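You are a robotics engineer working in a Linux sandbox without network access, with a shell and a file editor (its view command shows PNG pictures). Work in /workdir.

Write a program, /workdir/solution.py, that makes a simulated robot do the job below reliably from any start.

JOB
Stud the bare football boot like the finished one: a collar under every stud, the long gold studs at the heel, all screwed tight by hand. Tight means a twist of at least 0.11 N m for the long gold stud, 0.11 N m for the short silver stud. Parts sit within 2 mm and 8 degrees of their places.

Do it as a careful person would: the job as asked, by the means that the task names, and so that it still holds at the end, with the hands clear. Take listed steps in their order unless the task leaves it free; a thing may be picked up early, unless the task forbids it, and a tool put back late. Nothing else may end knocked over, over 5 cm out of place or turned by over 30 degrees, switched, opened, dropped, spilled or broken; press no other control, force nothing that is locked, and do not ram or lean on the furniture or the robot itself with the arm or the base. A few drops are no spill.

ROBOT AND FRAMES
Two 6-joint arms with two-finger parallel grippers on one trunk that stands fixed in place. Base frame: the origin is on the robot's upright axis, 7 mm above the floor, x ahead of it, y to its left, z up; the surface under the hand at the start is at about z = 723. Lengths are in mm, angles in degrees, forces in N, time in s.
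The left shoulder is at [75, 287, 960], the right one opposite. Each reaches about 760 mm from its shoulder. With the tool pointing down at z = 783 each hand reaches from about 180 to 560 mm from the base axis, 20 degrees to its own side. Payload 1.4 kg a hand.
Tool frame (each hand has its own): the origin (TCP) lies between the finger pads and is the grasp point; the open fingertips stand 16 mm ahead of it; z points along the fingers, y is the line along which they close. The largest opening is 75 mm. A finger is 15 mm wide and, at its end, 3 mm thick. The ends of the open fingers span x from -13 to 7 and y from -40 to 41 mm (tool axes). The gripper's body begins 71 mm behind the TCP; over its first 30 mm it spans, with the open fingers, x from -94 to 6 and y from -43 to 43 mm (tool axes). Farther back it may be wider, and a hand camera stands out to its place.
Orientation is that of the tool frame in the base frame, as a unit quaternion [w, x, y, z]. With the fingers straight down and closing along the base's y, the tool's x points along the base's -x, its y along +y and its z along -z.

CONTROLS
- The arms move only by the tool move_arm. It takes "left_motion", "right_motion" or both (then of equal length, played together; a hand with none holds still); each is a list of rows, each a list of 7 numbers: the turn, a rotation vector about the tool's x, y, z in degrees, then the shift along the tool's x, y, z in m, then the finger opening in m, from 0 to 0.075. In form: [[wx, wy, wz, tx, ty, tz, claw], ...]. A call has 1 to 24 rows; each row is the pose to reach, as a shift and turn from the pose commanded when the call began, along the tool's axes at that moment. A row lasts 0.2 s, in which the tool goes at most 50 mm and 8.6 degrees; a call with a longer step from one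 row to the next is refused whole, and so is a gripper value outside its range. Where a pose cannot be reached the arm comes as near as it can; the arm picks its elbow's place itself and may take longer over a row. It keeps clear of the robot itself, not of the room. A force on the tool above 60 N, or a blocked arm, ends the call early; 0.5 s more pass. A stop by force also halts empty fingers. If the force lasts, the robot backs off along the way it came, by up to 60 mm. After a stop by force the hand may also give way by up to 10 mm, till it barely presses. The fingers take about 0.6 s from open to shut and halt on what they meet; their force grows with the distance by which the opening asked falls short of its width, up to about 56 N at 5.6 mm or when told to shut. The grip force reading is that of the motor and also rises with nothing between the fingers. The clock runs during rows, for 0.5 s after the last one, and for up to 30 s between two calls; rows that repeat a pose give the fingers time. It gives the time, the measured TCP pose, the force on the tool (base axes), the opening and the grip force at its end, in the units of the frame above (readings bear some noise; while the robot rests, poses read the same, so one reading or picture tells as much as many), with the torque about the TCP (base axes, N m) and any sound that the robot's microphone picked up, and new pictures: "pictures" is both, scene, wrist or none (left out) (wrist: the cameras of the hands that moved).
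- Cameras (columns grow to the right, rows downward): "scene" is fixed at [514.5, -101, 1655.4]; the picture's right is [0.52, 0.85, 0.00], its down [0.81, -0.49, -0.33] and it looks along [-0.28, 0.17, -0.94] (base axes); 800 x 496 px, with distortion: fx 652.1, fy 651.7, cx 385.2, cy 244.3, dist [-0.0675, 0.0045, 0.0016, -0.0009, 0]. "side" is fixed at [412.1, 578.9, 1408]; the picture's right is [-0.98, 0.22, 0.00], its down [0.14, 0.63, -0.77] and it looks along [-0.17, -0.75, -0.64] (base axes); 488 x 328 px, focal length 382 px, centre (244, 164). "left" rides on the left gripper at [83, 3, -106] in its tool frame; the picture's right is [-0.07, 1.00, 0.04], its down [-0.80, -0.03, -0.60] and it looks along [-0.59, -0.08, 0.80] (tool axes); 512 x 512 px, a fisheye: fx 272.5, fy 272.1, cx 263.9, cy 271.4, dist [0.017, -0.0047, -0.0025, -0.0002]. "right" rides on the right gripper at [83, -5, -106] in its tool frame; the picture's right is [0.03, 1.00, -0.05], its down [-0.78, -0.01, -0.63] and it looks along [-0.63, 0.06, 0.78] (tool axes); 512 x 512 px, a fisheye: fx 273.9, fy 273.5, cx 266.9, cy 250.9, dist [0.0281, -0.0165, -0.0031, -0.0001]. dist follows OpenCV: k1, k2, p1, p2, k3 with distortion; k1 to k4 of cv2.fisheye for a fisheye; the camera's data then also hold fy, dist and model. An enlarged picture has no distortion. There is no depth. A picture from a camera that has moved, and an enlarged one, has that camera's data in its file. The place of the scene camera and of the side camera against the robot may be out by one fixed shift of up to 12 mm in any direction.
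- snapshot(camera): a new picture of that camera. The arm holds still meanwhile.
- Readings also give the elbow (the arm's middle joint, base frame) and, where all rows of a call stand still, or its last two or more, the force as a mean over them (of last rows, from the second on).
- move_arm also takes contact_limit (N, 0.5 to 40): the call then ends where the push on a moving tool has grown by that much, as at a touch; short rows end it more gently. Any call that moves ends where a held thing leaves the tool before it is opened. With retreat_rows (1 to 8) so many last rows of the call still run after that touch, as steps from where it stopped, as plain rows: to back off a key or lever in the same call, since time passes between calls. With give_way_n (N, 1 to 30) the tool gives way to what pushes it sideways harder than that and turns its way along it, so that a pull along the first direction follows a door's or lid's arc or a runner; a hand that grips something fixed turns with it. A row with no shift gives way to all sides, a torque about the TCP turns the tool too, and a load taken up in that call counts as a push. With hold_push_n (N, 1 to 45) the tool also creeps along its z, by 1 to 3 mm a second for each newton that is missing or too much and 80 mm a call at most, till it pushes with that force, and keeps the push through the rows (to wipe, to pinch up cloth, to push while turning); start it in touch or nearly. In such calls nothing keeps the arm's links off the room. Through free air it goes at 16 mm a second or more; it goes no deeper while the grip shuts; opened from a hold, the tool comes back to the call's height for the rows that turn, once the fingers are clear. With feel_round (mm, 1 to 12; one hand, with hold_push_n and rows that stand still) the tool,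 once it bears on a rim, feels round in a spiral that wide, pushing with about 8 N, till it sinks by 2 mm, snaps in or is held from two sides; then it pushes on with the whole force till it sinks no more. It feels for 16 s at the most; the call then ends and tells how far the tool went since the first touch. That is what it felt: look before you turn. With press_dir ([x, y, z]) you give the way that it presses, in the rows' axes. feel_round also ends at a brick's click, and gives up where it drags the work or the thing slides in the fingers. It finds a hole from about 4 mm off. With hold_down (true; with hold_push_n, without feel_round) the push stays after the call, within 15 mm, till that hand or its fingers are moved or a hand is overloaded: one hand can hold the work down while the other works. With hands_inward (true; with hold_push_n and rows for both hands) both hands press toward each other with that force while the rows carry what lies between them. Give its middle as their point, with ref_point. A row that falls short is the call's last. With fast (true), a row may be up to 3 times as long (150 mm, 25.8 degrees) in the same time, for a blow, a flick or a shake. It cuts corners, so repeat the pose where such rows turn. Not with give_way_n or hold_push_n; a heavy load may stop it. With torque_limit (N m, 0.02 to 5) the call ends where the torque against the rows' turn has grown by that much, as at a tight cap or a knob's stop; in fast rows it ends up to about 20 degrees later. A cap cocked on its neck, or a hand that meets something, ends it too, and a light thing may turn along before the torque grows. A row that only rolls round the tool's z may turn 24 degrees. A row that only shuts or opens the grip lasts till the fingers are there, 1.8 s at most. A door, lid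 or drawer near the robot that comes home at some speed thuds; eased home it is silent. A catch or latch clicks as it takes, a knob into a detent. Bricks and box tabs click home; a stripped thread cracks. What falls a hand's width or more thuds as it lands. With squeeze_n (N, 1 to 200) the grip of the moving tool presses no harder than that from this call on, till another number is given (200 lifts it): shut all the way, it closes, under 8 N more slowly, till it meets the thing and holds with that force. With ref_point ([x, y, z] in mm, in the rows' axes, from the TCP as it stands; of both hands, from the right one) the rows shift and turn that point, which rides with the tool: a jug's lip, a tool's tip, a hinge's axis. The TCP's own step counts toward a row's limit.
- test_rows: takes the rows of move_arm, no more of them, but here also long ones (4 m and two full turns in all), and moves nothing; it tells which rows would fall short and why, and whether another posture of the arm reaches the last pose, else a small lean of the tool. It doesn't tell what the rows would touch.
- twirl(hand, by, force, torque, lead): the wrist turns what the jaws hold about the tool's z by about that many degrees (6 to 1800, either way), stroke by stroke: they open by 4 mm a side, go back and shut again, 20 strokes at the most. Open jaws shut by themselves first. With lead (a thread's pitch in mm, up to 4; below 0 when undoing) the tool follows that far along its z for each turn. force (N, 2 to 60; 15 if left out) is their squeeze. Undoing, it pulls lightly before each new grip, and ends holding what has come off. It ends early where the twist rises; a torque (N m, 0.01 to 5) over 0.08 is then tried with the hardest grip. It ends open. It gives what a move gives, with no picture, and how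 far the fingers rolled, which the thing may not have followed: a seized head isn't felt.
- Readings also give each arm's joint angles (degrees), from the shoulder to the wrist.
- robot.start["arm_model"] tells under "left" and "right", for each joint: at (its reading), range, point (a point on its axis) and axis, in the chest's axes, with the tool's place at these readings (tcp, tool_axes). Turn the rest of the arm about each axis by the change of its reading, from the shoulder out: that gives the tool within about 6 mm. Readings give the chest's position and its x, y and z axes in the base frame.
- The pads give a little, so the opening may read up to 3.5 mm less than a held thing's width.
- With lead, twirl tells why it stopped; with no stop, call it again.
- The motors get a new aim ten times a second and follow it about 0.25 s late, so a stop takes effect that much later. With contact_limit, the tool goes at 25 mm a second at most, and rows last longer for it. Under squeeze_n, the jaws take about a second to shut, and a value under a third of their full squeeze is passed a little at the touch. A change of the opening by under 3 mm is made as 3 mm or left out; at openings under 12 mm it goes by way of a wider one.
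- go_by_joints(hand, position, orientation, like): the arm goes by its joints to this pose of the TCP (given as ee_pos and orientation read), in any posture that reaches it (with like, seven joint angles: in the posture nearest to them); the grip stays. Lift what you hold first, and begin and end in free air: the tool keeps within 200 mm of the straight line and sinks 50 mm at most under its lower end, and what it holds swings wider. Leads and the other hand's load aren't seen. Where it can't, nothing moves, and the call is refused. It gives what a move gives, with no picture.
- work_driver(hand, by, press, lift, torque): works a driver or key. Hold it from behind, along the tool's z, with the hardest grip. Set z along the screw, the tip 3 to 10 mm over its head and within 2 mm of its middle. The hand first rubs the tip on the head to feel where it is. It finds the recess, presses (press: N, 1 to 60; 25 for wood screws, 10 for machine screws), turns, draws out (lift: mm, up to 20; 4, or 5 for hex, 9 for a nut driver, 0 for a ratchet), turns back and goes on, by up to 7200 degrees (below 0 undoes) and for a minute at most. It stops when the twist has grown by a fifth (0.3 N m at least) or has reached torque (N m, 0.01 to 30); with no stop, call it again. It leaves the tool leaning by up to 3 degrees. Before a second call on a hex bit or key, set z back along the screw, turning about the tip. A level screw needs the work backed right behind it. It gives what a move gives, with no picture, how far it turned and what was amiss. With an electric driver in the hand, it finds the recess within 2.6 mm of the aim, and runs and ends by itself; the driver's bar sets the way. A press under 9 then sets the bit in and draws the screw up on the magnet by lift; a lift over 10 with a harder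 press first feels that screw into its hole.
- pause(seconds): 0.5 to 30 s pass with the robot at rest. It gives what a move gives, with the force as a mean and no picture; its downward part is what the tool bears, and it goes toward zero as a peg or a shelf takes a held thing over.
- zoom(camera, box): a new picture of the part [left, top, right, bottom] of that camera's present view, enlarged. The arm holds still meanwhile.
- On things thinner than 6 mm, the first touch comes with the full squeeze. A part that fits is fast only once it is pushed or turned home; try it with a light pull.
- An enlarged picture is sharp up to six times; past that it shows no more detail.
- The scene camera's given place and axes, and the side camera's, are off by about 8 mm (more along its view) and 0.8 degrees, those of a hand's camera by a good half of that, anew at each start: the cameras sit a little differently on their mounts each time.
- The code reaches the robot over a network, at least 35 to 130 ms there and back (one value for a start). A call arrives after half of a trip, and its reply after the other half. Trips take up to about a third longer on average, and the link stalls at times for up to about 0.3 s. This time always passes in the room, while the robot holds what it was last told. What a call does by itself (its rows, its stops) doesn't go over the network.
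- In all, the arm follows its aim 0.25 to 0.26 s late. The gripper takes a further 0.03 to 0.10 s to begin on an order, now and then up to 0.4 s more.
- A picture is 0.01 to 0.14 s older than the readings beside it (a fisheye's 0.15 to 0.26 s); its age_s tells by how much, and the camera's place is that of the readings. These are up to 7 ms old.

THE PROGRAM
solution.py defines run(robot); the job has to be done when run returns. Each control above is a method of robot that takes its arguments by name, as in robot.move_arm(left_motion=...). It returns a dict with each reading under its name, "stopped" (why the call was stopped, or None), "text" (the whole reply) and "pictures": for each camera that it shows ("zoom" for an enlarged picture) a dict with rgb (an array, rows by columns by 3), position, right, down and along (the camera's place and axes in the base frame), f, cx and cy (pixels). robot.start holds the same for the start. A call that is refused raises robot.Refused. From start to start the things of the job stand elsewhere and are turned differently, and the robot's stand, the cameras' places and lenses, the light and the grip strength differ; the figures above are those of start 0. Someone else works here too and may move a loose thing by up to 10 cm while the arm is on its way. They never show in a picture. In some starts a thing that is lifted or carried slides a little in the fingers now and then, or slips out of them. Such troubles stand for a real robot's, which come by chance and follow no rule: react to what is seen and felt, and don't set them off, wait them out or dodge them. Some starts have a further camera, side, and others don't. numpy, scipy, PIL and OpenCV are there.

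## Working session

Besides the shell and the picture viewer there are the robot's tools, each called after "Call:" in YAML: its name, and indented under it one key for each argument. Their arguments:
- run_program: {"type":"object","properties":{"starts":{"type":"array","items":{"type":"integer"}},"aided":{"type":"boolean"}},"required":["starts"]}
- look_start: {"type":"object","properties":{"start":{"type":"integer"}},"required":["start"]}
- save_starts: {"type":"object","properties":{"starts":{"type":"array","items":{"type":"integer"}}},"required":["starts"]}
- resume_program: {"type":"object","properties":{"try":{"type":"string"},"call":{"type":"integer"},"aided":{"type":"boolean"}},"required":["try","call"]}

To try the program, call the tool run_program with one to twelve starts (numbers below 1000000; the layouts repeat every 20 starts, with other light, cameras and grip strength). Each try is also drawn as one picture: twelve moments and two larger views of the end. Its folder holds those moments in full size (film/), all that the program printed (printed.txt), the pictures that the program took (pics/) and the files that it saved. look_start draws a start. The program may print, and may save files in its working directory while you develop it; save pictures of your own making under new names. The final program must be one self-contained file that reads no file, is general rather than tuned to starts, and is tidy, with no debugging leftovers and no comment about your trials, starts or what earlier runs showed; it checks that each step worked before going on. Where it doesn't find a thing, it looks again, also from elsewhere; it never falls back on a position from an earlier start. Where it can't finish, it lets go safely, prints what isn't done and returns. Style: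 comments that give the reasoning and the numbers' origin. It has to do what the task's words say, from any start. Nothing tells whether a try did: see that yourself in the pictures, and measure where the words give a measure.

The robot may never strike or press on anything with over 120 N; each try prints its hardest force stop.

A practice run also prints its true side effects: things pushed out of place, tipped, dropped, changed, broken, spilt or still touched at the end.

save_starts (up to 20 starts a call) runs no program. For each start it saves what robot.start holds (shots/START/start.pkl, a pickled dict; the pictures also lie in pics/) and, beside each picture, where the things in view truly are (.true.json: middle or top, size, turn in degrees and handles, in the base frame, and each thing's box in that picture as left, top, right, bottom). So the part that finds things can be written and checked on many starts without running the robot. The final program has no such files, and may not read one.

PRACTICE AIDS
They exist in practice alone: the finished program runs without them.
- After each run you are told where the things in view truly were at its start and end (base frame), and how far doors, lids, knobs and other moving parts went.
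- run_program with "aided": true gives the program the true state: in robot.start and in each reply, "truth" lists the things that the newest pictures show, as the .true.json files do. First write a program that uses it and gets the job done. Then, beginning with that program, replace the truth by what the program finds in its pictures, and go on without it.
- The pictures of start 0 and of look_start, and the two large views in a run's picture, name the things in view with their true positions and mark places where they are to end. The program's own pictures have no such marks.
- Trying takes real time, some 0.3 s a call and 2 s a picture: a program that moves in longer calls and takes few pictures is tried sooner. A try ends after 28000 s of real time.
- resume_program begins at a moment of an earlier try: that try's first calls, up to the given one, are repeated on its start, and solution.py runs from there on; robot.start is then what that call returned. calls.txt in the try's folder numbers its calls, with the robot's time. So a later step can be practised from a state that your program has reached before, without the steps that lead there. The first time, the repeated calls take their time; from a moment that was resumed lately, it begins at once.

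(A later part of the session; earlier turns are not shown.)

```bash
cd /workdir && cat dev/src/90_fitting.py dev/src/95_job.py
```

```text
# ---------------------------------------------------------------------------------------------
# Fitting collars and studs
# ---------------------------------------------------------------------------------------------

LEAD = 0.8  # mm a turn, as on any M5 thread
TIGHT = 0.16  # N m: the 0.11 that is asked for, and twice the scatter of the reading
BRISK = 1.35  # the pace at which a stroke takes nearly the 8.6 degrees that a row allows
OFFSETS = (0, 0.8, -0.8, 1.6, -1.6)  # tried along the line of sight, where the camera is least sure


def see_fitted(bench, socket, shape, height):
    """Looks at the part that should be on a socket at about that height; None if it is not there or not upright."""
    picture = bench.look(bench.sockets[socket] + (height + 4) * Z)
    at = bench.sockets[socket] + height * Z
    ahead = unit((at - place_of(picture.frame)) * [1, 1, 0])
    spins = [0] if shape is COLLAR else range(0, 60, 6)
    _, guess, moved = picture.best_match([Thing(shape, pose(about(Z, spin), at)) for spin in spins], 5)
    part = picture.fit(picture.slid(guess, moved, ahead), [0.1, 0.5, 1, 4, 2, 10], np.c_[ahead, np.cross(Z, ahead), Z])
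    #P A = np.c_[ahead, np.cross(Z, ahead), Z]; free = picture.fit(part, [2, .5, 1, 1, 1, 3], A)
    #P P('    fitted', shape.name[:6], picture.evidence(part), (place_of(part.frame) - bench.sockets[socket]) @ A, np.degrees(part.axis @ A)[:2], 'free', (place_of(free.frame) - bench.sockets[socket]) @ A)
    off = norm((place_of(part.frame) - at)[:2])
    return part if picture.evidence(part) > SEEN / 2 and off < 2 and part.axis[2] > np.cos(np.radians(8)) else None


def height_of(part):
    return part.frame[2, 3] - SOCKETS[0, 2]


def bring(bench, socket, count):
    """Takes the held part near its socket. Gives a grip frame in which its lower end is on the bush, and
    from which the hand can go on clockwise through so many poses."""
    held, grip = bench.held, pose(attitude(0, hold_of(bench.held)))
    grip = shift(BUSH.top * Z - carry(grip @ held.frame, held.shape.bottom * Z)) @ grip
    grips = swing(bench, bench.working, socket, grip)
    #P P(' bring', socket, held.shape.name, 'hold', hold_of(held), 'run', len(grips), 'corner', place_of(grip))
    if len(grips) < count:
        raise Setback(f"the {held.shape.name} cannot be brought to its socket the way it is held")
    grip = stretch(bench, socket, grips, count)[0]
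    bench.approach(grip, [held])
    return grip


def lower_onto(bench, socket, grip, offset):
    """Lines the held part up over the bush, by eye, and lets it down. The shoulder alone makes
    that move: joints that stay stuck cannot spoil the aim."""
    arm, shape, (ahead, side, _) = bench.working, bench.held.shape, level_axes(grip).T
    sinking = arm.slopes(carry(bench.held.frame, shape.bottom * Z), arm.path(grip))[:3, 1]
    up, hover = -unit(sinking), 4 if shape is COLLAR else 7
    axes = np.c_[unit(np.cross(side, up)), unit(np.cross(up, np.cross(side, up))), up]
    for look in range(10):
        picture = see_held(bench)
        top, end = bench.sockets[socket] + BUSH.top * Z + offset * ahead, bench.held.frame @ shift(shape.bottom * Z)
        goal = pose(attitude(yaw_of(ahead), hold_of(bench.held)) @ axes_of(end), top + hover * up)
        off = (place_of(arm.grip @ end) - top) @ axes
        #P P('   off', off)
        if norm(step_between(arm.grip @ end, goal)) > 5:
            arm.glide(shift(up) @ goal @ inverse(end), 0.25)
        elif norm(off[:2]) > 0.2 + 0.06 * look:
            arm.settle(goal, [0.2, 0.2, 2, 2, 2, 4], axes, end)
        else:
            break
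    else:
        raise Setback(f"a {shape.name} could not be lined up with its socket")
    if shape is not COLLAR and not has_its_colour(picture, bench.fitted[socket, COLLAR], if_hidden=True):
        del bench.fitted[socket, COLLAR]
        raise Setback("a collar is gone from its socket")
    drop = off[2] + 3 + (BUSH.top if shape is COLLAR else 0)
    arm.follow([arm.angles + np.eye(6)[1] * drop / norm(sinking)], 0.1, press=0)
    #P P('   down', (place_of(arm.grip @ end) - top) @ level_axes(grip))
    check_grip(bench)


def fit_collar(bench, socket):
    arm, grip = bench.working, bring(bench, socket, 1)
    for offset in OFFSETS:
        lower_onto(bench, socket, grip, offset)
        if height_of(bench.carried) < BUSH.top / 2:
            break
        arm.glide(shift(8 * Z) @ arm.grip, 0.2)
    else:
        raise Setback("a collar does not go over its bush")
    bench.fitted[socket, COLLAR], bench.held = Thing(COLLAR, shift(bench.sockets[socket] - SINK * Z)), None
    arm.relax()
    arm.set_fingers(OPEN)
    seen = see_fitted(bench, socket, COLLAR, 0)
    if not seen or abs(height_of(seen)) > 1.5:
        del bench.fitted[socket, COLLAR]
        raise Setback("a collar did not stay on its socket")


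def comes_off(bench, socket):
    """A light pull on a gripped stud: the soft arm makes a few newtons of an aim that lies 8 mm higher."""
    arm, before = bench.working, bench.working.grip
    arm.glide(shift(8 * Z) @ before, 0.15, press=0)
    #P P('   pull', step_between(before, arm.grip), arm.gap)
    if step_between(before, arm.grip)[2] < 4:
        arm.relax()
        return False
    bench.held = as_held(bench.fitted.pop((socket, STUDS[socket])), before)
    return True


def start_thread(bench, socket):
    """Stands the held stud on its bush and turns it, pressing lightly, till the thread has caught."""
    arm, shape, grip = bench.working, bench.held.shape, bring(bench, socket, 7)
    for offset in OFFSETS:
        lower_onto(bench, socket, grip, offset)
        # From here on the stud may be fast, and whatever goes wrong, the hand must let go before it leaves.
        bench.fitted[socket, shape], bench.held = bench.carried, None
        tip = carry(bench.fitted[socket, shape].frame, shape.bottom * Z)
        #P g = arm.grip
        arm.follow(arm.path(pose(about(Z, -10.0 * np.arange(1, 7)), tip) @ shift(-tip) @ arm.grip), press=3)
        #P P('   turned', carry(arm.grip @ inverse(g), tip) - bench.sockets[socket] - BUSH.top * Z, arm.gap)
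        if not comes_off(bench, socket):
            return
    raise Setback(f"the thread of a {shape.name} does not catch")


def fit_part(bench, socket, shape):
    """Puts the held part on its socket. One that is lost on the way may have dropped there, straight
    or askew; it is then taken up again for the next try."""
    try:
        (fit_collar if shape is COLLAR else start_thread)(bench, socket)
    except Setback as trouble:
        #P P('  trouble', trouble)
        arm, part = bench.working, set_on(shape, bench.sockets[socket])
        if (socket, shape) not in bench.fitted and (arm.gap < 4 or not bench.held):
            bench.held = None
            bench.loose.append(part)
            arm.set_fingers(OPEN)
            grasp = best_grasp(bench, arm, part, HOLDS[0])
            if grasp:
                bench.approach(grasp.grip, [part], grasp.gap)
                if has_its_colour(bench.look(part.waist), part):
                    pick_up(bench, grasp)
        raise trouble


def tighten(arm, stroke):
    """Turns the gripped stud in steps of 5 degrees till it stands fast and its corners force the jaws
    apart. Gives the greatest twist on it, or None if it ran free. Joint friction shows in the torque,
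    so the readings taken while it runs free are the zero."""
    path, closed, twist = arm.path(stroke), arm.gap, 0
    for before, after in zip(path, path[1:]):
        arm.sides = np.sign(after - before)
        for angles in ((before + after) / 2, after):
            arm.send([arm.leading(angles)])
            reading = arm.reply[arm.hand + "_moment"][2]
            twist, closed = max(twist, reading - np.median(arm.idle_twists)), min(closed, arm.gap)
            #P TW.append((reading, float(round(arm.gap, 1))))
            if arm.gap > closed + 0.55 or twist > 2 * TIGHT:
                arm.relax()
                return twist
            arm.idle_twists.append(reading)
    return None


def go_to_stud(bench, socket):
    """Has a hand that can turn the started stud go there. Gives its stroke, with the socket for its origin."""
    stud = bench.fitted[socket, STUDS[socket]]
    for arm in (bench.working, bench.other(bench.working)):
        bench.take_up(arm)
        arm.set_fingers(OPEN)
        stroke = best_stroke(bench, arm, socket)
        if stroke is not None:
            #P P(' stroke', arm.hand, len(stroke), np.degrees(np.arcsin(-stroke[0][2, 0])), yaw_of(level_axes(stroke[0])[:, 0]))
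            if norm(place_of(arm.grip) - stud.waist) > 12:
                grip = shift(bench.sockets[socket] + 2 * Z) @ stroke[0]
                bench.approach(grip, [stud])
                come_down(bench, grip, stud)
            return stroke
    raise Setback(f"no hand can turn a {stud.shape.name}")


def screw_down(bench, socket):
    """Runs a started stud down stroke by stroke, and tightens it."""
    poses = go_to_stud(bench, socket)
    arm, shape, turns = bench.working, STUDS[socket], len(poses) // 6 / 6
    height = height_of(bench.fitted[socket, shape])
    heights, lift, squeeze = [], 0, 35

    def stroke():
        return shift(bench.sockets[socket] + (max(height + 2 - TURNING_HEIGHT, 0) + lift) * Z) @ poses

    for _ in range(int(12 / turns)):  # twice the turns that the thread has left
        arm.set_fingers(OPEN)
        back = np.arange(norm(step_between(arm.grip, stroke())).argmin(), -1, -1)
        arm.follow(arm.path(shift(np.outer(np.minimum(back, 2), Z)) @ stroke()[back]), BRISK)
        stud = see_fitted(bench, socket, shape, height)
        if stud:
            bench.fitted[socket, shape], height = stud, height_of(stud)
        heights.append(height)
        stalled = not stud or (len(heights) > 1 / turns and heights[-1 - round(1 / turns)] - height < LEAD / 3)
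        running = height - SEAT > LEAD * turns + 0.15 and not stalled
        arm.settle(stroke()[0], [1.3, 1.1, 1.2, 3, 3, 4] if running else [1, 0.8, 1, 2, 2, 3], level_axes(poses[0]))
        arm.set_fingers(0, 12 if running else squeeze)
        #P P('   closed', arm.gap, 'height', height, running, arm.reply['time'])
        if arm.gap < 4:
            del bench.fitted[socket, shape]
            raise Setback(f"a {shape.name} is not on its socket")
        if arm.gap > HEX_CORNERS + 0.5 and lift < 2:  # the fingertips have caught the collar
            lift += 0.5
        elif stalled and comes_off(bench, socket):
            raise Setback(f"the thread of a {shape.name} has not caught")
        elif running:
            arm.follow(arm.path(stroke()[1:]), BRISK, press=1)
            #P P('   ran', step_between(stroke()[-1], arm.grip)[:3], arm.gap, arm.reply[arm.hand + '_moment'][2])
            height -= LEAD * turns
        elif (twist := tighten(arm, stroke())) is not None:
            #P P('   tighten', twist, np.array(TW[-6:]).T.tolist(), len(TW), np.median(arm.idle_twists)); TW.clear()
            if twist >= TIGHT:
                return twist
            squeeze = 55
    raise Setback(f"a {shape.name} does not get tight")


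def check_seat(bench, socket):
    """Lets go of a tight stud and makes sure that it is down on its collar."""
    shape = STUDS[socket]
    bench.working.set_fingers(OPEN)
    stud = see_fitted(bench, socket, shape, SEAT)
    if not stud or abs(height_of(stud) - SEAT) > 1:
        raise Setback(f"a {shape.name} stands fast, but not on its collar")
    bench.fitted[socket, shape] = stud


# ---------------------------------------------------------------------------------------------
# The job
# ---------------------------------------------------------------------------------------------

NAMES = [f"{row} {place}" for row in ("far", "near") for place in ("heel", "middle", "toe")]
PATIENCE = 6  # setbacks at one step before it is left undone


def take_stock(bench):
    """Gets the hands out of the way and finds the board and the loose parts."""
    arm = bench.working or bench.arms["right"]
    if arm.gap < 4:
        bench.held = None
    if not bench.held and arm.opening == 0:
        arm.set_fingers(OPEN)
    bench.take_up(arm)
    search_from_above(bench)


def do_step(bench, socket, shape, setbacks):
    if (socket, shape) not in bench.fitted:
        # A part that is still in the hand gets a second try if its hold will do; after that it is taken afresh.
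        held = bench.held
        if held and not (held.shape is shape and setbacks % 2 and can_set(bench, bench.working, socket, shape, hold_of(held))):
            set_aside(bench, socket)
        if not bench.held:
            fetch(bench, socket, shape)
        fit_part(bench, socket, shape)
    if shape is not COLLAR:
        twist = screw_down(bench, socket)
        check_seat(bench, socket)
        bench.tight.add(socket)
        print(f"{NAMES[socket]}: {shape.name} on its collar, twisted with {twist:.2f} N m")


def steps_left(bench):
    """Collars before studs, and far sockets first, so that the hand need not reach over a stud."""
    order = np.argsort(-norm(SOCKETS - bench.shoulder(bench.arms["right"])))
    return ([(socket, COLLAR) for socket in order if (socket, COLLAR) not in bench.fitted]
            + [(socket, STUDS[socket]) for socket in order if socket not in bench.tight])


def do_job(bench):
    setbacks, up_to_date = Counter(), False
    while True:
        steps = [(socket, shape) for socket, shape in steps_left(bench)
                 if setbacks[socket, shape] < PATIENCE and (shape is COLLAR or (socket, COLLAR) in bench.fitted)]
        if not steps:
            return
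        try:
            #P P('STEP', steps[0][0], steps[0][1].name, 'time', bench.arms['right'].reply['time'])
            if not up_to_date:
                take_stock(bench)
            do_step(bench, *steps[0], setbacks[steps[0]])
            up_to_date = True
        except (Setback, bench.robot.Refused) as trouble:
            print(f"{NAMES[steps[0][0]]}: {trouble}")
            #P P('SETBACK', trouble); LIMIT(sum(setbacks.values()))
            setbacks[steps[0]] += 1
            up_to_date = False


def stand_clear(bench):
    """Puts down what is still held, lets go and folds the arms."""
    arm = bench.working
    try:
        if bench.held and arm.gap > 4:
            set_aside(bench, 0)
        arm.set_fingers(OPEN)
        bench.park(arm)
    except (Setback, bench.robot.Refused) as trouble:
        print(f"The {arm.hand} hand is not back at rest: {trouble}")


def run(robot):
    bench = Bench(robot)
    try:
        bench.begin()
        do_job(bench)
    except (Setback, robot.Refused) as trouble:
        print(trouble)
    if bench.working:
        stand_clear(bench)
    undone = [f"{NAMES[socket]} {shape.name}" for socket, shape in steps_left(bench)]
    print("Not done: " + ", ".join(undone) if undone else "All six studs are on their collars and tight.")
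```

```bash
cd /workdir && cat dev/src/20_shapes.py dev/src/30_pictures.py
```

```text
# ---------------------------------------------------------------------------------------------
# The work as a model. The board's frame has its origin in the middle of the board's top, X away
# from the robot and Y to its left. All things share one size factor, which is measured anew
# each time; lengths in this frame are those of a board 620 mm long. The figures come from
# photogrammetry with the hand cameras.
# ---------------------------------------------------------------------------------------------


class Solid:
    """A convex body: its faces hide things, and its edges are what a picture shows of it."""

    def __init__(self, corners):
        hull = ConvexHull(corners)
        face, corner = np.nonzero(hull.neighbors > np.arange(len(hull.neighbors))[:, None])
        sides = hull.equations[np.c_[face, hull.neighbors[face, corner]]]
        flatness = (sides[:, 0, :3] * sides[:, 1, :3]).sum(1)
        real = flatness < 0.99999
        self.ends = hull.points[hull.simplices[face[:, None], (corner[:, None] + [1, 2]) % 3]][real]
        self.sides, self.sharp = sides[real], flatness[real] < 0.87
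        self.planes = np.unique(hull.equations.round(5), axis=0)

    def edges(self, eye, spacing, creases):
        """Evenly spread points on the edges that the eye sees, and the way outward across them."""
        facing = self.sides @ np.r_[eye, 1] > 0
        seen = (facing[:, 0] != facing[:, 1]) | (facing.all(1) & self.sharp & creases)
        start, along = self.ends[seen, 0], self.ends[seen, 1] - self.ends[seen, 0]
        across = np.cross(along, unit(start - eye))
        across[(across * self.sides[seen, :, :3].sum(1)).sum(1) < 0] *= -1
        marks = np.r_[0, np.cumsum(norm(across))]
        spots = np.arange(spacing / 2, marks[-1], spacing)
        edge = np.searchsorted(marks, spots) - 1
        share = (spots - marks[edge]) / norm(across[edge])
        return start[edge] + share[:, None] * along[edge], unit(across[edge])

    def hides(self, eye, points, grown):
        """Which points' lines of sight pass through the body, once it has grown by so much."""
        near = points @ self.planes[:, :3].T + self.planes[:, 3] - grown
        rise = self.planes @ np.r_[eye, 1] - grown - near + 1e-12
        enter = np.where(rise < 0, -near / rise, 0).max(1)
        leave = np.where(rise > 0, -near / rise, 1).min(1)
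        return np.maximum(enter, 0) < leave


def lathe(profile, sides=32):
    """A turned body about z from (radius, height) pairs; with six sides, a corner lies along x."""
    spokes = about(Z, np.arange(sides) * 360 / sides) @ X
    return Solid(np.vstack([radius * spokes + height * Z for radius, height in profile]))


def block(xs, ys, zs):
    return Solid(np.array(list(itertools.product(xs, ys, zs)), float))


class Shape:
    """Solids that make one thing. Its tone weighs red, green and blue so that it stands out
    bright; bare metal mirrors its surroundings and has none, but shows its creases."""

    def __init__(self, name, solids, tone=None, spacing=1.5):
        self.name, self.solids, self.tone, self.spacing = name, solids, tone, spacing
        self.corners = np.unique(np.vstack([solid.ends.reshape(-1, 3) for solid in solids]), axis=0)
        self.bottom, self.top = self.corners[:, 2].min(), self.corners[:, 2].max()
        self.middle = (self.corners.min(0) + self.corners.max(0)) / 2
        self.radius = norm(self.corners - self.middle).max()


ORANGE, BRASS, DARK = np.float32([[1, -1.2, 0], [0.75, 0, -1], [-0.4, -0.4, -0.2]])
HEX_FLATS, HEX_CORNERS, HEX_LENGTH, THREAD_LENGTH = 12.1, 14.0, 7.8, 9.0


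def stud_shape(name, height):
    """A stud stands along z; its origin lies in the face of the hexagon that meets the collar."""
    return Shape(name, [lathe([(HEX_CORNERS / 2, 0), (HEX_CORNERS / 2, HEX_LENGTH)], 6),
                        lathe([(5.5, 7), (5.98, HEX_LENGTH - 0.1), (5.05, height - 1.2), (4.5, height - 0.35), (3.7, height)]),
                        lathe([(2.35, -THREAD_LENGTH), (2.35, 1)])])


def finger_shapes(side):
    """A whole finger, and the outline of its tip with the rubber pad, about the pad's corner."""
    def solid(rows):
        return Solid(np.array([(x, side * y, z) for xs, ys, z in rows for x in xs for y in ys], float))

    whole = solid([((0, -13.5), (0, 3.2), 0.5), ((11, -59), (0, 12), -55)])
    pad = solid([((0, -13.5), (0.1, 2), 0), ((1.5, -30.5), (0, 2), -20)])
    back = solid([((0, -13.5), (1.5, 2.5), 0.9), ((0, -13.5), (1.05, 3.0), 0), ((2.5, -13.5), (1.05, 5.4), -20)])
    return Shape("finger", [whole]), Shape("fingertip", [pad, back], DARK, 0.15)


GOLD, SILVER = stud_shape("long gold stud", 17.6), stud_shape("short silver stud", 12.6)
COLLAR = Shape("collar", [lathe([(9.2, 0), (9.2, 4.0), (8.0, 8.85)])], ORANGE)
BUSH = Shape("bush", [lathe([(4.7, 0), (4.7, 3.5), (4.0, 4.1)])], BRASS, 0.8)
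RACK_HOLE = Shape("hole", [lathe([(2.8, -0.01), (2.8, 0)])], DARK, 0.7)
FINGERS = {side: finger_shapes(side) for side in (1, -1)}

TABLE_Z = -8.7
SOCKETS = np.array([[72.9 + side * half, y, 149.1] for side in (1, -1)
                    for half, y in ((20.85, -52.0), (29.1, -173.8), (26.2, -221.95))])
SINK = 0.5  # a loose collar beds so far into its socket
FINISHED_SOCKETS = SOCKETS + 305.0 * Y
PEGS = np.array([[x, 14.3 + 53.2 * k, 6.0] for x in (-104.55, -51.35) for k in range(3)])
RACK_HOLES = np.array([[-82.5, -58.3 - 44.5 * k, 12.0] for k in range(6)])


class Thing:
    """A shape at a pose in the board's frame."""

    def __init__(self, shape, frame):
        self.shape, self.frame = shape, frame

    @property
    def middle(self):
        return carry(self.frame, self.shape.middle)

    @property
    def axis(self):
        return self.frame[:3, 2]

    @property
    def waist(self):
        """The middle of what the fingers hold: of a stud's hexagon, or of a collar."""
        return carry(self.frame, 4.0 * Z)

    @property
    def corners(self):
        """Its outermost points. A stud bears on things 30 degrees round from the flats that show."""
        return carry(self.frame @ pose(about(Z, 30)), self.shape.corners)


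# ---------------------------------------------------------------------------------------------
# Pictures: finding the model's edges in them
# ---------------------------------------------------------------------------------------------


class Picture:
    """A picture with its lens. Whoever takes it sets its frame (the camera in the board's frame)
    and its screens (things that may hide others)."""

    def __init__(self, data):
        self.rgb = cv2.GaussianBlur(np.float32(data["rgb"]), (0, 0), 0.7)
        self.size = np.array(self.rgb.shape[1::-1])
        self.focal = np.array([data["f"], data.get("fy", data["f"])])
        self.centre = np.array([data["cx"], data["cy"]]) - 0.5  # the data count from a pixel's corner
        self.model, self.dist = data.get("model"), np.array(data.get("dist", np.zeros(5)), float)
        axes = np.array([data["right"], data["down"], data["along"]]).T
        self.reported = pose(turn(turn_of(axes)), data["position"])
        self.frame, self.screens = self.reported, []

    def pixels(self, points, frame=None):
        """Where points show, by OpenCV's lens models."""
        local = carry(inverse(self.frame if frame is None else frame), points)
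        flat, depth, k = local[..., :2], local[..., 2:], self.dist
        if self.model == "fisheye":
            angle = np.arctan2(norm(flat)[..., None], depth)
            flat = unit(flat) * angle * np.polyval([k[3], k[2], k[1], k[0], 1], angle ** 2)
        else:
            flat = flat / np.maximum(depth, 1)
            square = (flat ** 2).sum(-1, keepdims=True)
            radial = np.polyval([k[4], k[1], k[0], 1], square)
            flat = flat * (radial + 2 * (flat @ k[[3, 2]])[..., None]) + square * k[[3, 2]]
        return flat * self.focal + self.centre

    def rays(self, pixels):
        """The directions in which pixels look."""
        matrix = np.diag([*self.focal, 1])
        matrix[:2, 2] = self.centre
        undistort = cv2.fisheye.undistortPoints if self.model == "fisheye" else cv2.undistortPoints
        flat = undistort(np.array(pixels, float).reshape(-1, 1, 2), matrix, self.dist)[:, 0]
        return unit(np.c_[flat, np.ones(len(flat))]) @ axes_of(self.frame).T

    def grain(self, point):
        """Pixels to the millimetre at a point."""
        return self.focal[0] / norm(point - place_of(self.frame))

    def holds(self, points):
        pixels = self.pixels(points)
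        return ((pixels > 4) & (pixels < self.size - 5)).all(1)

    def shows(self, points, owner=None):
        """Which points are in view. Their owner is not hidden by its own earlier likeness."""
        shown, eye = self.holds(points), place_of(self.frame)
        rays = unit(points - eye)
        for screen in self.screens:
            way = screen.middle - eye
            itself = owner and owner.shape is screen.shape and norm(owner.middle - screen.middle) < 11
            if way @ way - (rays @ way).max() ** 2 < screen.shape.radius ** 2 and not itself:
                back = inverse(screen.frame)
                for solid in screen.shape.solids:
                    shown &= ~solid.hides(carry(back, eye), carry(back, points), 0.5)
        return shown

    def colours(self, pixels):
        flat = np.float32(pixels).reshape(-1, pixels.shape[-2], 2)
        found = cv2.remap(self.rgb, flat, None, cv2.INTER_LINEAR, borderMode=cv2.BORDER_REPLICATE)
        return found.reshape(pixels.shape[:-1] + (3,))

    def outline(self, thing, density=1):
        """The thing's visible edges: points in its own frame, their pixels and the normals there."""
        shape, eye = thing.shape, carry(inverse(thing.frame), place_of(self.frame))
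        edges = [solid.edges(eye, shape.spacing / density, shape.tone is None) for solid in shape.solids]
        points, across = map(np.vstack, zip(*edges))
        keep = self.shows(carry(thing.frame, points), thing)
        # A thing of one plain tone shows no edge against another part of itself.
        beyond = points if shape.tone is None else points + 2 * shape.radius * unit(points - eye)
        for solid in shape.solids:
            keep &= ~solid.hides(eye, beyond, -0.05)
        points, across = points[keep], across[keep]
        pixels = self.pixels(carry(thing.frame, points))
        along = self.pixels(carry(thing.frame, points + 0.01 * np.cross(across, unit(points - eye)))) - pixels
        return points, pixels, unit(np.c_[-along[:, 1], along[:, 0]])

    def edge_offsets(self, pixels, normals, reach, tone):
        """How far along each normal the best edge lies, to a fraction of a pixel; NaN for none."""
        steps = np.arange(-reach - 2, reach + 2.01, 0.25)
        profile = self.colours(pixels[:, None] + normals[:, None] * steps[:, None])
        fall, steps = profile[:, :-8] - profile[:, 8:], steps[4:-4]
        fall = norm(fall) if tone is None else fall @ tone
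        peak = (fall / (1 + (steps / reach) ** 2)).argmax(1)
        height = fall[np.arange(len(peak)), peak]
        weight = np.maximum(fall - 0.6 * height[:, None], 1e-9) * (np.abs(steps - steps[peak, None]) < 2.5)
        found = (height > 4) & (np.abs(steps[peak]) < reach + 0.5)  # grain makes steps of 3 grey levels
        return np.where(found, weight @ steps / weight.sum(1), np.nan)

    def best_match(self, things, radius):
        """Slides the outlines of the things (one thing, in several poses) over the picture by up
        to radius mm. Gives the share of the best outline that lies on edges, its thing and its shift."""
        outlines = [(thing, *self.outline(thing)[1:]) for thing in things]
        outlines = [outline for outline in outlines if len(outline[1]) >= 10]
        if not outlines:
            return 0.0, things[0], np.zeros(2)
        pixels, tone = np.vstack([outline[1] for outline in outlines]), things[0].shape.tone
        zoom = min(2.0, 48 / np.ptp(pixels, axis=0).max())  # coarse enough to forgive a pose 5 degrees out
        span = int(radius * self.grain(things[0].middle) * zoom) + 1
        corner = np.floor(pixels.min(0) - (span + 3) / zoom)
        size = (pixels.max(0) + (span + 3) / zoom - corner).astype(int) + 2
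        patch = cv2.warpAffine(self.rgb, np.c_[np.eye(2), -corner], tuple(size), borderMode=cv2.BORDER_REPLICATE)
        patch = cv2.GaussianBlur(cv2.resize(patch, None, fx=zoom, fy=zoom, interpolation=cv2.INTER_AREA), (0, 0), 0.6)
        down, right = np.gradient(patch if tone is None else (patch @ tone)[..., None], axis=(0, 1))
        strength = np.hypot(norm(down), norm(right))
        scale = cv2.dilate(strength, np.ones((3, 3))) + 2
        maps = []
        for cos, sin, _ in about(Z, np.arange(16) * 22.5) @ X:
            fall = -cos * right - sin * down
            agreement = (norm(fall) if tone is None else fall[..., 0]) - norm(cos * down - sin * right)
            maps.append(np.maximum(agreement, 0) / scale)
        windows = np.lib.stride_tricks.sliding_window_view(np.float32(maps), (2 * span + 1,) * 2, axis=(1, 2))
        best = (0.0, things[0], np.zeros(2))
        for thing, pixels, normals in outlines:
            columns, rows = np.rint((pixels - corner + 0.5) * zoom - 0.5 - span).astype(int).T
            ways = np.rint(np.degrees(np.arctan2(normals[:, 1], normals[:, 0])) / 22.5).astype(int) % 16
            scores = windows[ways, rows, columns].mean(0)
            if scores.max() > best[0]:
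                row, column = np.unravel_index(scores.argmax(), scores.shape)
                best = (float(scores.max()), thing, (np.array([column, row]) - span) / zoom)
        return best

    def evidence(self, thing):
        """For how many mm of the thing's outline the picture has an edge of the same direction,
        beyond the third that chance gives in a busy place."""
        _, pixels, normals = self.outline(thing, 3)
        if not len(pixels):
            return 0.0
        step = max(1.0, 0.25 * self.grain(thing.middle))
        across, along = step * normals, step * normals @ [[0, 1], [-1, 0]]

        def change(at, way):
            return norm(self.colours(at + way) - self.colours(at - way))

        beside = (change(pixels + 2.5 * across, across) + change(pixels - 2.5 * across, across)) / 2
        found = change(pixels, across) > 2.5 + np.maximum(2 * change(pixels, along), beside)
        return (found - 0.3).sum() * thing.shape.spacing / 3

    def sight(self, thing, radius):
        """The pixel of a thing's middle, from its whole outline; None if it is not seen within radius mm."""
        _, pixels, normals = self.outline(thing)
        if len(pixels) < 15 or np.ptp(pixels, axis=0).min() < 2.5:
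            return None
        moved = self.best_match([thing], radius)[2]
        reach = max(1.5, np.ptp(pixels, axis=0).max() / 30)
        offsets = self.edge_offsets(pixels + moved, normals, reach, thing.shape.tone)
        found = np.isfinite(offsets)
        if found.mean() < 0.6:
            return None
        slopes = np.c_[normals, np.ones(len(normals))][found] * 6 / reach  # a shift, and a swelling by blur
        offsets = offsets[found] * 6 / reach
        fit, spread = refine(lambda rows: rows @ slopes.T - offsets, np.zeros(3),
                             np.diag([4, 4, 0.1]) * reach ** 2, rounds=2)
        if (np.abs(slopes @ fit - offsets) < 2.5).sum() < 0.6 * len(pixels) or np.trace(spread) > (reach / 6) ** 2:
            return None
        return self.pixels(thing.middle) + moved + fit[:2]

    def slid(self, thing, moved, plane):
        """The thing shifted within a plane (given by its normal) so that its image moves so far."""
        eye, ray = place_of(self.frame), self.rays(self.pixels(thing.middle) + moved)[0]
        goal = eye + ray * ((thing.middle - eye) @ plane) / (ray @ plane)
        return Thing(thing.shape, shift(goal - thing.middle) @ thing.frame)

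    def orange_spots(self):
        """The middles of the orange patches. Gold and wood have under 1.5 times as much red as green."""
        red, green, blue = np.moveaxis(self.rgb, 2, 0)
        mask = (red + 5 > 1.5 * (green + 5)) & (red > 1.9 * blue) & (red > 45)
        mask = cv2.morphologyEx(np.uint8(mask), cv2.MORPH_CLOSE, np.ones((3, 3)))
        _, _, stats, middles = cv2.connectedComponentsWithStats(mask)
        return middles[1:][stats[1:, cv2.CC_STAT_AREA] > 12]

    def corner_spots(self, grain):
        """The pixels round which edges run in all directions, the strongest first: not the straight
        edges of board and rack, but any small thing."""
        down, right = np.gradient(cv2.GaussianBlur(np.sqrt(self.rgb), (0, 0), 0.5 * grain) * grain, axis=(0, 1))
        xx, xy, yy = (cv2.GaussianBlur((a * b).sum(2), (0, 0), 4.5 * grain)
                      for a, b in ((right, right), (right, down), (down, down)))
        weakest = (xx + yy) / 2 - np.hypot((xx - yy) / 2, xy)
        peaks = weakest == cv2.dilate(weakest, np.ones((2 * int(7 * grain) + 1,) * 2))
        rows, columns = np.nonzero(peaks & (weakest > 0.05))  # silver on the grey board gives 0.1 and more
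        return np.c_[columns, rows][np.argsort(-weakest[rows, columns])]

    def fit(self, thing, doubt, axes=np.eye(3)):
        """The thing with its outline pulled onto the picture's edges. The doubt holds the standard
        deviations of its pose, as a shift along and a turn about the axes."""
        values, pivot = np.zeros(6), pose(axes, thing.waist)

        def frames(rows):
            return pivot @ nudge(pose(), rows) @ inverse(pivot) @ thing.frame

        for reach in np.array([0.8, 0.45, 0.25, 0.2]) * self.grain(thing.middle):
            points, pixels, normals = self.outline(Thing(thing.shape, frames(values)), 3)
            if len(points) < 15:
                break
            offsets = self.edge_offsets(pixels, normals, max(1.2, reach), thing.shape.tone)
            found = np.isfinite(offsets)
            if found.sum() < 15:
                break

            def misfit(rows):
                across = ((self.pixels(carry(frames(rows), points)) - pixels) * normals).sum(-1)
                return (across - offsets)[:, found] / max(0.4, reach / 3)

            values = refine(misfit, np.zeros(6), np.diag(np.square(doubt, dtype=float)), values, rounds=2)[0]
        return Thing(thing.shape, frames(values))
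```

```bash
cd /workdir && cat dev/src/65_parts.py dev/src/70_bench.py dev/src/75_search.py
```

```text
# ---------------------------------------------------------------------------------------------
# Recognising loose parts
# ---------------------------------------------------------------------------------------------

# What a part can lie on, from the top down.
FLOORS = np.vstack([BOOT[:3], BOOT[:3] + TO_FINISHED, RACK, STAND[0], STAND[0] + TO_FINISHED, BOARD, TABLE])
SEEN = 10  # mm of evidence; a whole part in plain view gives 20 to 70


def floor_hit(eye, ray, height):
    """Where a line of sight first comes so low over a floor."""
    hits = eye + np.outer(FLOORS[:, 2] + FLOORS[:, 5] + height - eye[2], ray / min(ray[2], -1e-3))
    real = (distances(hits, FLOORS).diagonal() < height + 0.2) & ((hits - eye) @ ray > 0)
    return hits[np.r_[real[:-1], True].argmax()]


def resting(shape, rotation, eye, ray):
    """The part so turned, with its waist on a line of sight, on the floor, peg or rack that is there."""
    part = Thing(shape, pose(rotation))
    waist = floor_hit(eye, ray, part.waist[2] - part.corners[:, 2].min())
    seats = (PEGS if shape is COLLAR else RACK_HOLES) + part.waist
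    seated = eye + ray * (seats[0, 2] - eye[2]) / ray[2]
    if part.axis[2] > 0.9 and norm(seats - seated).min() < 3:
        waist = seated
    return Thing(shape, pose(rotation, waist - part.waist))


def has_its_colour(picture, part, if_hidden=False):
    """Whether the picture has the part's colour where the part should show. Red against blue is about 1
    for silver, 2 for the wooden rack and over 2.5 for the others; on the way from red to yellow, a
    collar's hue is at 0.2 to 0.5 and gold's at 0.5 to 0.8."""
    angles, heights = grid(np.arange(0, 360, 30), np.linspace(1, part.shape.top - 1, 7))
    inside = carry(part.frame, about(Z, angles) @ X * (6.5 if part.shape is COLLAR else 4) + np.outer(heights, Z))
    shown = picture.shows(inside, part)
    if shown.mean() < 0.3:
        return if_hidden
    red, green, blue = np.median(picture.colours(picture.pixels(inside[shown])), axis=0) + 4
    hue = (green - blue) / max(red - blue, 1)
    if part.shape is COLLAR:
        return red > 2 * blue and red > 1.35 * green and hue < 0.58
    return red > 2.5 * blue and hue > 0.47 if part.shape is GOLD else red < 1.7 * blue


def recognise(picture, shape, point, radius):
    """The part that best explains the picture, resting in any way within radius mm of a point, and
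    the evidence for it."""
    eye = place_of(picture.frame)
    ray = unit(point - eye)
    spins = [0] if shape is COLLAR else [0, 12, 24, 36, 48]
    best = (Thing(shape, shift(point)), 0.0)
    # By the edge of the board or of the boot's stand, either end of a stud may lie up on that step.
    by_step = shape is not COLLAR and np.abs(distances(np.r_[point[:2], -20], np.array([BOARD, STAND[0]]))).min() < 19
    lying = itertools.product((90, 110, 67) if by_step else [90], np.arange(0, 360, 7.5).reshape(6, -1))
    for lean, yaws in ((0, spins), (180, spins), *lying):
        guesses = [resting(shape, about(Z, yaw) @ about(Y, lean), eye, ray) for yaw in yaws]
        _, guess, moved = picture.best_match(guesses, radius)
        guess = resting(shape, axes_of(guess.frame), eye, picture.rays(picture.pixels(guess.waist) + moved)[0])
        if has_its_colour(picture, guess):
            part = picture.fit(guess, [1, 1, 0.1, 0.5, 0.5, 5])
            best = max(best, (part, picture.evidence(part) * (0.85 if lean % 90 else 1)), key=lambda pair: pair[1])
    return best


# ---------------------------------------------------------------------------------------------
# The bench: both arms, the cameras and what is known of the things
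# ---------------------------------------------------------------------------------------------

FOLDED = np.array([0.0, -28, 110, 68, 90, 0])  # the hand drawn in, 15 cm above the boots
STUDS = [GOLD, SILVER, SILVER] * 2  # for each socket: the first of either row is at the heel
FINISHED_COLLARS = [Thing(COLLAR, shift(at)) for at in FINISHED_SOCKETS]
FINISHED_STUDS = [Thing(shape, shift(at + COLLAR.top * Z)) for shape, at in zip(STUDS, FINISHED_SOCKETS)]
BOOT_SCREENS = [Thing(Shape("boot", [block((45, 101), (-250, -35), (112, 143))]), shift(y * Y)) for y in (0, 305)]
SCREENS = [*BOOT_SCREENS, Thing(Shape("rack", [block((-95, -70), (-301, -38), (0, 11))]), pose()), *FINISHED_STUDS]
STOCK = [Thing(COLLAR, shift(at)) for at in PEGS]
BOTH_FINGERS = Shape("finger", [block((-60, 5), (-38, 38), (-70, 3))])
FINGER_ROOTS = Shape("finger", [block((-60, 3), (-60, 60), (-40, -17))])


def attitude(yaw, tilt):
    """The hand's axes: heading that way on the board, with the fingers swung forward from straight
    down by the tilt. Its camera then looks level at a tilt of 52 degrees, and straight down at -38."""
    return about(Z, yaw) @ about(Y, 180 - np.asarray(tilt))


def level_axes(grip):
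    """Ahead, to the left and up, for a hand whose fingers close level."""
    side = unit(grip[:3, 1] * [1, 1, 0])
    return np.c_[np.cross(side, Z), side, Z]


class Bench:
    def __init__(self, robot):
        self.robot, self.random = robot, np.random.default_rng(0)
        self.calibration = Calibration(robot.start)
        self.arms = {hand: Arm(robot, hand, self.calibration) for hand in HANDS}
        self.lenses = {name: Picture(robot.start["pictures"][name]) for name in (*HANDS, "scene")}
        self.fixed_marks = FINISHED_COLLARS + [Thing(RACK_HOLE, shift(at)) for at in RACK_HOLES]
        self.bushes = [Thing(BUSH, shift(at)) for at in SOCKETS]
        self.loose = list(STOCK)  # as last seen
        self.fitted = {}  # by socket and shape
        self.tight = set()  # the sockets that are done
        self.phantoms = []  # parts that a closer look did not bear out
        self.misses = []  # grip frames at which taking a part did not work out
        self.held = None  # the part in the working hand, in its grip frame
        self.working, self.surveyed = None, []

    @property
    def things(self):
        return self.loose + list(self.fitted.values())

    @property
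    def on_boot(self):
        return self.bushes + list(self.fitted.values())

    @property
    def sockets(self):
        return np.array([place_of(bush.frame) for bush in self.bushes])

    @property
    def carried(self):
        """The held part, in the board's frame."""
        return Thing(self.held.shape, self.working.grip @ self.held.frame)

    # Looking

    def angles_of(self, name):
        return self.arms[name].angles if name in HANDS else None

    def lens(self, name):
        """The camera's whole view as it stands now, to tell where things will show."""
        self.lenses[name].frame = self.calibration.camera(name, self.angles_of(name))
        return self.lenses[name]

    def picture(self, name, point=None, radius=0):
        """A new picture: the whole view, or one enlarged to so many millimetres round a point."""
        lens = self.lens(name)
        if point is None:
            picture = Picture(self.robot.snapshot(camera=name)["pictures"][name])
        else:
            half = lens.size * np.clip(radius * lens.grain(point) / lens.size[1], 1 / 12, 0.4)
            middle = np.clip(lens.pixels(point), half, lens.size - half)
            window = np.rint(np.r_[middle - half, middle + half]).astype(int).tolist()
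            picture = Picture(self.robot.zoom(camera=name, box=window)["pictures"]["zoom"])
        picture.frame = lens.frame
        picture.screens = (SCREENS + self.things + ([self.carried] if self.held else [])
                           + [finger for arm in self.arms.values() for finger in arm.fingers()])
        return picture

    def marks(self):
        """The things whose places are known: those of the board itself, and collars on pegs and bushes."""
        return (self.fixed_marks + [part for part in self.loose if part in STOCK]
                + [thing for thing in self.on_boot if thing.shape in (BUSH, COLLAR)])

    def orange_marks(self):
        return np.array([mark.middle for mark in self.marks() if mark.shape is COLLAR])

    def take_bearings(self, name, picture):
        """Corrects the calibration by the known marks in a picture; gives those that were seen."""
        calibration, angles, seen = self.calibration, self.angles_of(name), {}
        reach = 22 if name == "scene" else 9  # half way to the next mark, from above and from aslant
        for mark in self.marks():
            if picture.holds(mark.middle[None])[0]:
                doubt = calibration.doubt(name, angles, mark.middle, mark in self.on_boot)
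                pixel = picture.sight(mark, min(reach, 1.5 + 3 * doubt))
                if pixel is not None:
                    seen[mark] = pixel
        if seen:
            points, pixels = np.array([mark.middle for mark in seen]), np.array(list(seen.values()))
            play = np.array([0.15 if mark in self.things else 0.07 for mark in seen])
            calibration.learn_marks(name, angles, picture, points, pixels, np.hypot(0.2, play * picture.grain(points)),
                                    [mark in self.on_boot for mark in seen])
        slide = calibration.boot() @ shift(SOCKETS[0]) @ inverse(self.bushes[0].frame)
        for thing in self.on_boot:
            thing.frame = slide @ thing.frame
        return list(seen)

    def missing(self, picture, seen):
        """How many marks too few of the board, or of the boot, were seen. Nine in ten collars and
        bushes are made out where they show from above, so each that was makes up for two that were not."""
        tally = Counter()
        for mark in self.marks():
            from_above = unit(place_of(picture.frame) - mark.middle)[2] > 0.1 and mark.shape is not RACK_HOLE
            plain = from_above and picture.shows(mark.corners, mark).mean() > 0.8
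            tally[mark in self.on_boot] += -2 if mark in seen else plain
        return max(tally.values())

    def look(self, point):
        """Takes the working hand's bearings and gives its close view of a point."""
        hand, picture = self.working.hand, self.picture(self.working.hand)
        #P g = self.working.grip
        for slide, allowed in ((0.1, 1), (2, 3)):  # things creep as the hand works, and slide farther at a knock
            self.calibration.loosen("board", slide)
            self.calibration.loosen("boot", 2 * slide)
            seen = self.take_bearings(hand, picture)
            #P P('    look', len(seen), 'missing', self.missing(picture, seen), step_between(g, self.working.grip)[:3], 'boot', self.calibration.get('boot'))
            if self.missing(picture, seen) <= allowed:
                picture = self.picture(hand, point)
                self.take_bearings(hand, picture)
                return picture
        raise Setback("the board or the boot is not where it was")

    def find_board(self, name):
        picture = self.picture(name)
        return (self.calibration.find_board(name, self.angles_of(name), picture, self.orange_marks())
                and len(self.take_bearings(name, picture)) >= 6)

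    # Getting about

    def other(self, arm):
        return self.arms["left" if arm.hand == "right" else "right"]

    def space(self, arm, gap=None, ignoring=()):
        things = [thing for thing in self.things if thing not in ignoring]
        held = self.held if arm is self.working and self.held not in ignoring else None
        other = self.other(arm)
        posture = FOLDED if other is self.working else other.angles  # it will have made way
        return Space(arm, gap or arm.gap, held, things, other, posture)

    def withdraw(self, arm):
        """Gets the hand slowly out of a tight place, past whatever stands between its fingers."""
        if self.space(arm).hand_room(arm.grip[None])[0] < Space.SLOW_ROOM:
            between = [thing for thing in self.things if norm(thing.waist - place_of(arm.grip)) < 12]
            goal = shift(self.space(arm, ignoring=between).way_out(arm.grip[None])[0][0]) @ arm.grip
            if np.isfinite(arm.solve(goal, spare=-1)).all():
                arm.glide(goal, 0.25)

    def travel(self, arm, angles, gap=None):
        """Goes to a posture, opening or closing the fingers to a gap on the way."""
        self.withdraw(arm)
        if gap:
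            arm.opening = gap * self.calibration.scale
        arm.follow(self.space(arm, max(gap or 0, arm.gap)).route(angles, self.random))

    def approach(self, grip, ignoring, gap=None):
        """Takes the working hand to the open place from which it can get to a grip frame."""
        way = self.space(self.working, gap, ignoring).way_out(grip[None])[0][0]
        self.travel(self.working, self.working.path(shift(way) @ grip), gap)

    def park(self, arm):
        """Folds the arm and swings it outward, as far as the wall leaves room."""
        places = FOLDED + np.outer([-50, -35, -20, -10, 0], np.eye(6)[0])
        place = places[np.minimum(self.space(arm).room(places), 25).argmax()]
        if np.abs(place - arm.angles).max() > 3:
            self.travel(arm, place)

    def take_up(self, arm):
        """Makes this the arm that works; the other one keeps out of its way."""
        if self.working is not arm:
            self.park(self.other(arm))
            self.working = arm
        if arm not in self.surveyed:
            self.survey(arm)

    def shoulder(self, arm):
        return place_of(self.calibration.on_board(shift(arm.chain.points[0])))

    def heading(self, arm, points):
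        """The direction from the arm's shoulder to the points, as a yaw."""
        return yaw_of(points - self.shoulder(arm))

    def begin(self):
        """Draws both hands out of the scene camera's view and finds the board."""
        for arm in self.arms.values():
            if arm.measured[2, 3] < 980:  # beside the boots: straight up first
                arm.follow([arm.chain.solve(shift([-15, 0, 80]) @ arm.measured)], 0.6)
            arm.take_pose(arm.chain.forward(FOLDED))
        for arm in self.arms.values():
            arm.send([FOLDED] * 3)
        self.locate_board()

    def locate_board(self):
        """Finds the board from above, or else with a hand that looks round from high over the boots."""
        if self.find_board("scene"):
            return
        for swing, arm in itertools.product((20, 35, 0), self.arms.values()):
            arm.follow([FOLDED, FOLDED + [swing, 22, -18, 12, 0, 0]])
            found = self.find_board(arm.hand)
            arm.follow([FOLDED])
            if found:
                return
        raise Setback("the board with the boots was not found")

    def marks_in_view(self, arm, posture):
        """Which marks the hand's camera would show from above, well inside its picture and past the fingers."""
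        lens, points = self.lenses[arm.hand], np.array([mark.middle for mark in self.marks()])
        lens.frame = self.calibration.camera(arm.hand, posture)
        lens.screens = [*BOOT_SCREENS, Thing(BOTH_FINGERS, self.calibration.grip(arm.hand, posture))]
        ways = unit(points - place_of(lens.frame))
        return lens.shows(points) & (ways @ lens.frame[:3, 2] > 0.68) & (ways[:, 2] < -0.35)

    def next_view(self, arm, grips, early):
        """The posture that the calibration is least sure of, among those in which it can take its bearings,
        and whether that has to be by the pattern of the collars: outlines are only found within some mm."""
        postures = arm.solve(self.random.permutation(grips), spare=4)
        postures = postures[self.space(arm, 64).room(postures) > (40 if early else 25)]
        shown = np.array([self.marks_in_view(arm, posture) for posture in postures])
        collars = shown @ np.int32([mark.shape is COLLAR for mark in self.marks()])
        by_pattern = np.argsort(-np.minimum(collars, 12 if early else 9), kind="stable")[:12]
        postures = postures[np.r_[by_pattern, np.nonzero(shown.sum(1) >= 10)[0][:30]]]
        ahead = carry(self.calibration.grip(arm.hand, postures), 60 * Z)
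        doubts = np.array([self.calibration.doubt(arm.hand, *view) for view in zip(postures, ahead)])
        best = (doubts * ((doubts < 3.5) | (np.arange(len(doubts)) < len(by_pattern)))).argmax()
        #P P('  view', postures[best].round(), doubts[best], np.median(doubts), self.marks_in_view(arm, postures[best]).sum())
        return postures[best], doubts[best] >= 3.5

    def survey(self, arm):
        """Calibrates an arm: looks at the board from eight postures, and four times at the fingertips."""
        places = self.random.uniform([-220, -300, 190], [100, 280, 320], (2500, 3))
        yaws = self.heading(arm, places) + self.random.uniform(-95, 95, len(places))
        grips = pose(attitude(yaws, self.random.uniform(-30, 45, len(places))), places)
        views = fingers = 0
        self.calibration.begin_survey()
        for attempt in range(20):
            posture, by_pattern = self.next_view(arm, grips, views < 2)
            self.travel(arm, posture, (64, 22)[attempt % 2])
            grips = grips[norm(step_between(arm.grip, grips)) > 50]  # no view is taken twice
            if by_pattern:
                views += self.find_board(arm.hand)
            else:
                views += len(self.take_bearings(arm.hand, self.picture(arm.hand))) >= 6
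            if fingers < 4:
                fingers += self.see_fingertips(arm)
            #P P('   views', views, fingers)
            if views >= 8 and fingers >= 4:
                self.surveyed.append(arm)
                self.calibration.end_survey(arm.hand)
                #P P('SURVEY', arm.hand, attempt, 'scale', self.calibration.scale * 100, 'board', self.calibration.get('board'), 'eye', self.calibration.get(arm.hand), 'fr', arm.friction.mean(0))
                return
        raise Setback(f"the {arm.hand} hand's camera did not make out the board and its fingertips")

    def see_fingertips(self, arm):
        """Measures where the hand's camera sits against its fingertips."""
        picture = self.picture(arm.hand, carry(arm.grip, -6 * Z), arm.gap / 2 + 18)
        picture.screens = [Thing(FINGER_ROOTS, arm.grip)]
        tips = arm.fingers(detail=1)
        corners = np.array([place_of(tip.frame) for tip in tips])
        seen = [picture.sight(tip, 12) for tip in tips]
        if any(pixel is None for pixel in seen):
            return False
        moves = np.array([pixel - picture.pixels(tip.middle) for pixel, tip in zip(seen, tips)])
        points = np.outer(list(FINGERS), Y) * arm.width / 2
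        self.calibration.learn_fingers(arm.hand, picture, points, picture.pixels(corners) + moves)
        return True


# ---------------------------------------------------------------------------------------------
# Searching the bench for the loose parts
# ---------------------------------------------------------------------------------------------

NEEDED = {COLLAR: 6, GOLD: 2, SILVER: 4}


def lacking(bench):
    """The kinds of which some part is not accounted for."""
    shapes = [part.shape for part in bench.things + [bench.held] if part]
    return [shape for shape, count in NEEDED.items() if shapes.count(shape) < count]


def scan(bench, name):
    """Looks closely at each small unknown thing that a camera sees, and takes the likeliest for
    the parts that are lacking."""
    whole = bench.picture(name)
    bench.take_bearings(name, whole)
    eye, views, finds = place_of(whole.frame), [], []

    def unknown(point):
        known = np.array([thing.middle for thing in bench.things + bench.bushes + FINISHED_COLLARS + FINISHED_STUDS])
        return norm(np.cross(known - eye, unit(point - eye))).min() > 11

    for pixel in whole.corner_spots(0.7 if name == "scene" else 1.3)[:150]:
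        ray = whole.rays(pixel)[0]
        point = floor_hit(eye, ray, 6)
        if not (-225 < point[0] < 230 and -480 < point[1] < 400 and ray @ whole.frame[:3, 2] > 0.7
                and whole.grain(point) > 0.55 and whole.shows(point[None])[0] and unknown(point)):
            continue
        around = point + 20 * np.array([X, -X, Y, -Y])
        view = next((view for view in views if view.holds(around).all()), None)
        if view is None:
            view = bench.picture(name, point, 35)
            views.append(view)
        finds += [recognise(view, shape, point, 14) for shape in lacking(bench)]
    for part, evidence in sorted(finds, key=lambda find: -find[1]):
        refuted = sum(other.shape is part.shape and norm(other.waist - part.waist) < 6 for other in bench.phantoms)
        if evidence > SEEN * 4 ** refuted and unknown(part.middle) and part.shape in lacking(bench):
            bench.loose.append(part)
            #P P('  found', name, part.shape.name, part.waist, part.axis, evidence)


def search_from_above(bench):
    """Finds the board and the loose parts anew with the scene camera."""
    for arm in bench.arms.values():
        bench.park(arm)
    bench.calibration.loosen("board", 1)
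    bench.calibration.loosen("boot", 2)
    if len(bench.take_bearings("scene", bench.picture("scene"))) < 5:
        bench.locate_board()
    bench.loose = []
    view = bench.picture("scene", PEGS.mean(0), 80)
    for collar in STOCK:
        part, evidence = recognise(view, COLLAR, collar.waist, 2)
        if evidence > SEEN and norm(view.pixels(part.waist) - view.pixels(collar.waist)) < 2.5 * view.grain(part.waist):
            bench.loose.append(collar)
    scan(bench, "scene")


def search_by_hand(bench, shape):
    """Takes a hand's camera round the boots, which hide some of the board from above, till it finds
    a part of that kind."""
    for x, y in ((40, -280), (10, -150), (30, -10), (-140, -280), (-140, -80), (0, 130), (60, -390), (-140, 150)):
        point = np.array([x, y, 0.0])
        arm = min(bench.arms.values(), key=lambda arm: norm(bench.shoulder(arm) - point) - 250 * (arm in bench.surveyed))
        bench.take_up(arm)
        places = point + bench.random.uniform([-160, -140, 50], [40, 140, 220], (800, 3))
        yaws, tilts = bench.random.uniform([-90, -30], [90, 40], (800, 2)).T
        postures = arm.solve(pose(attitude(yaws, tilts), places), spare=4)
        postures = postures[bench.space(arm).room(postures) > 25]
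        if len(postures):
            # The point should show just beyond the fingertips, and from not too far.
            seen = carry(inverse(bench.calibration.camera(arm.hand, postures)), point)
            bench.travel(arm, postures[(unit(seen) @ unit(np.array([0, -0.35, 1])) - norm(seen) / 3000).argmax()])
            scan(bench, arm.hand)
        if any(part.shape is shape for part in bench.loose):
            return
```

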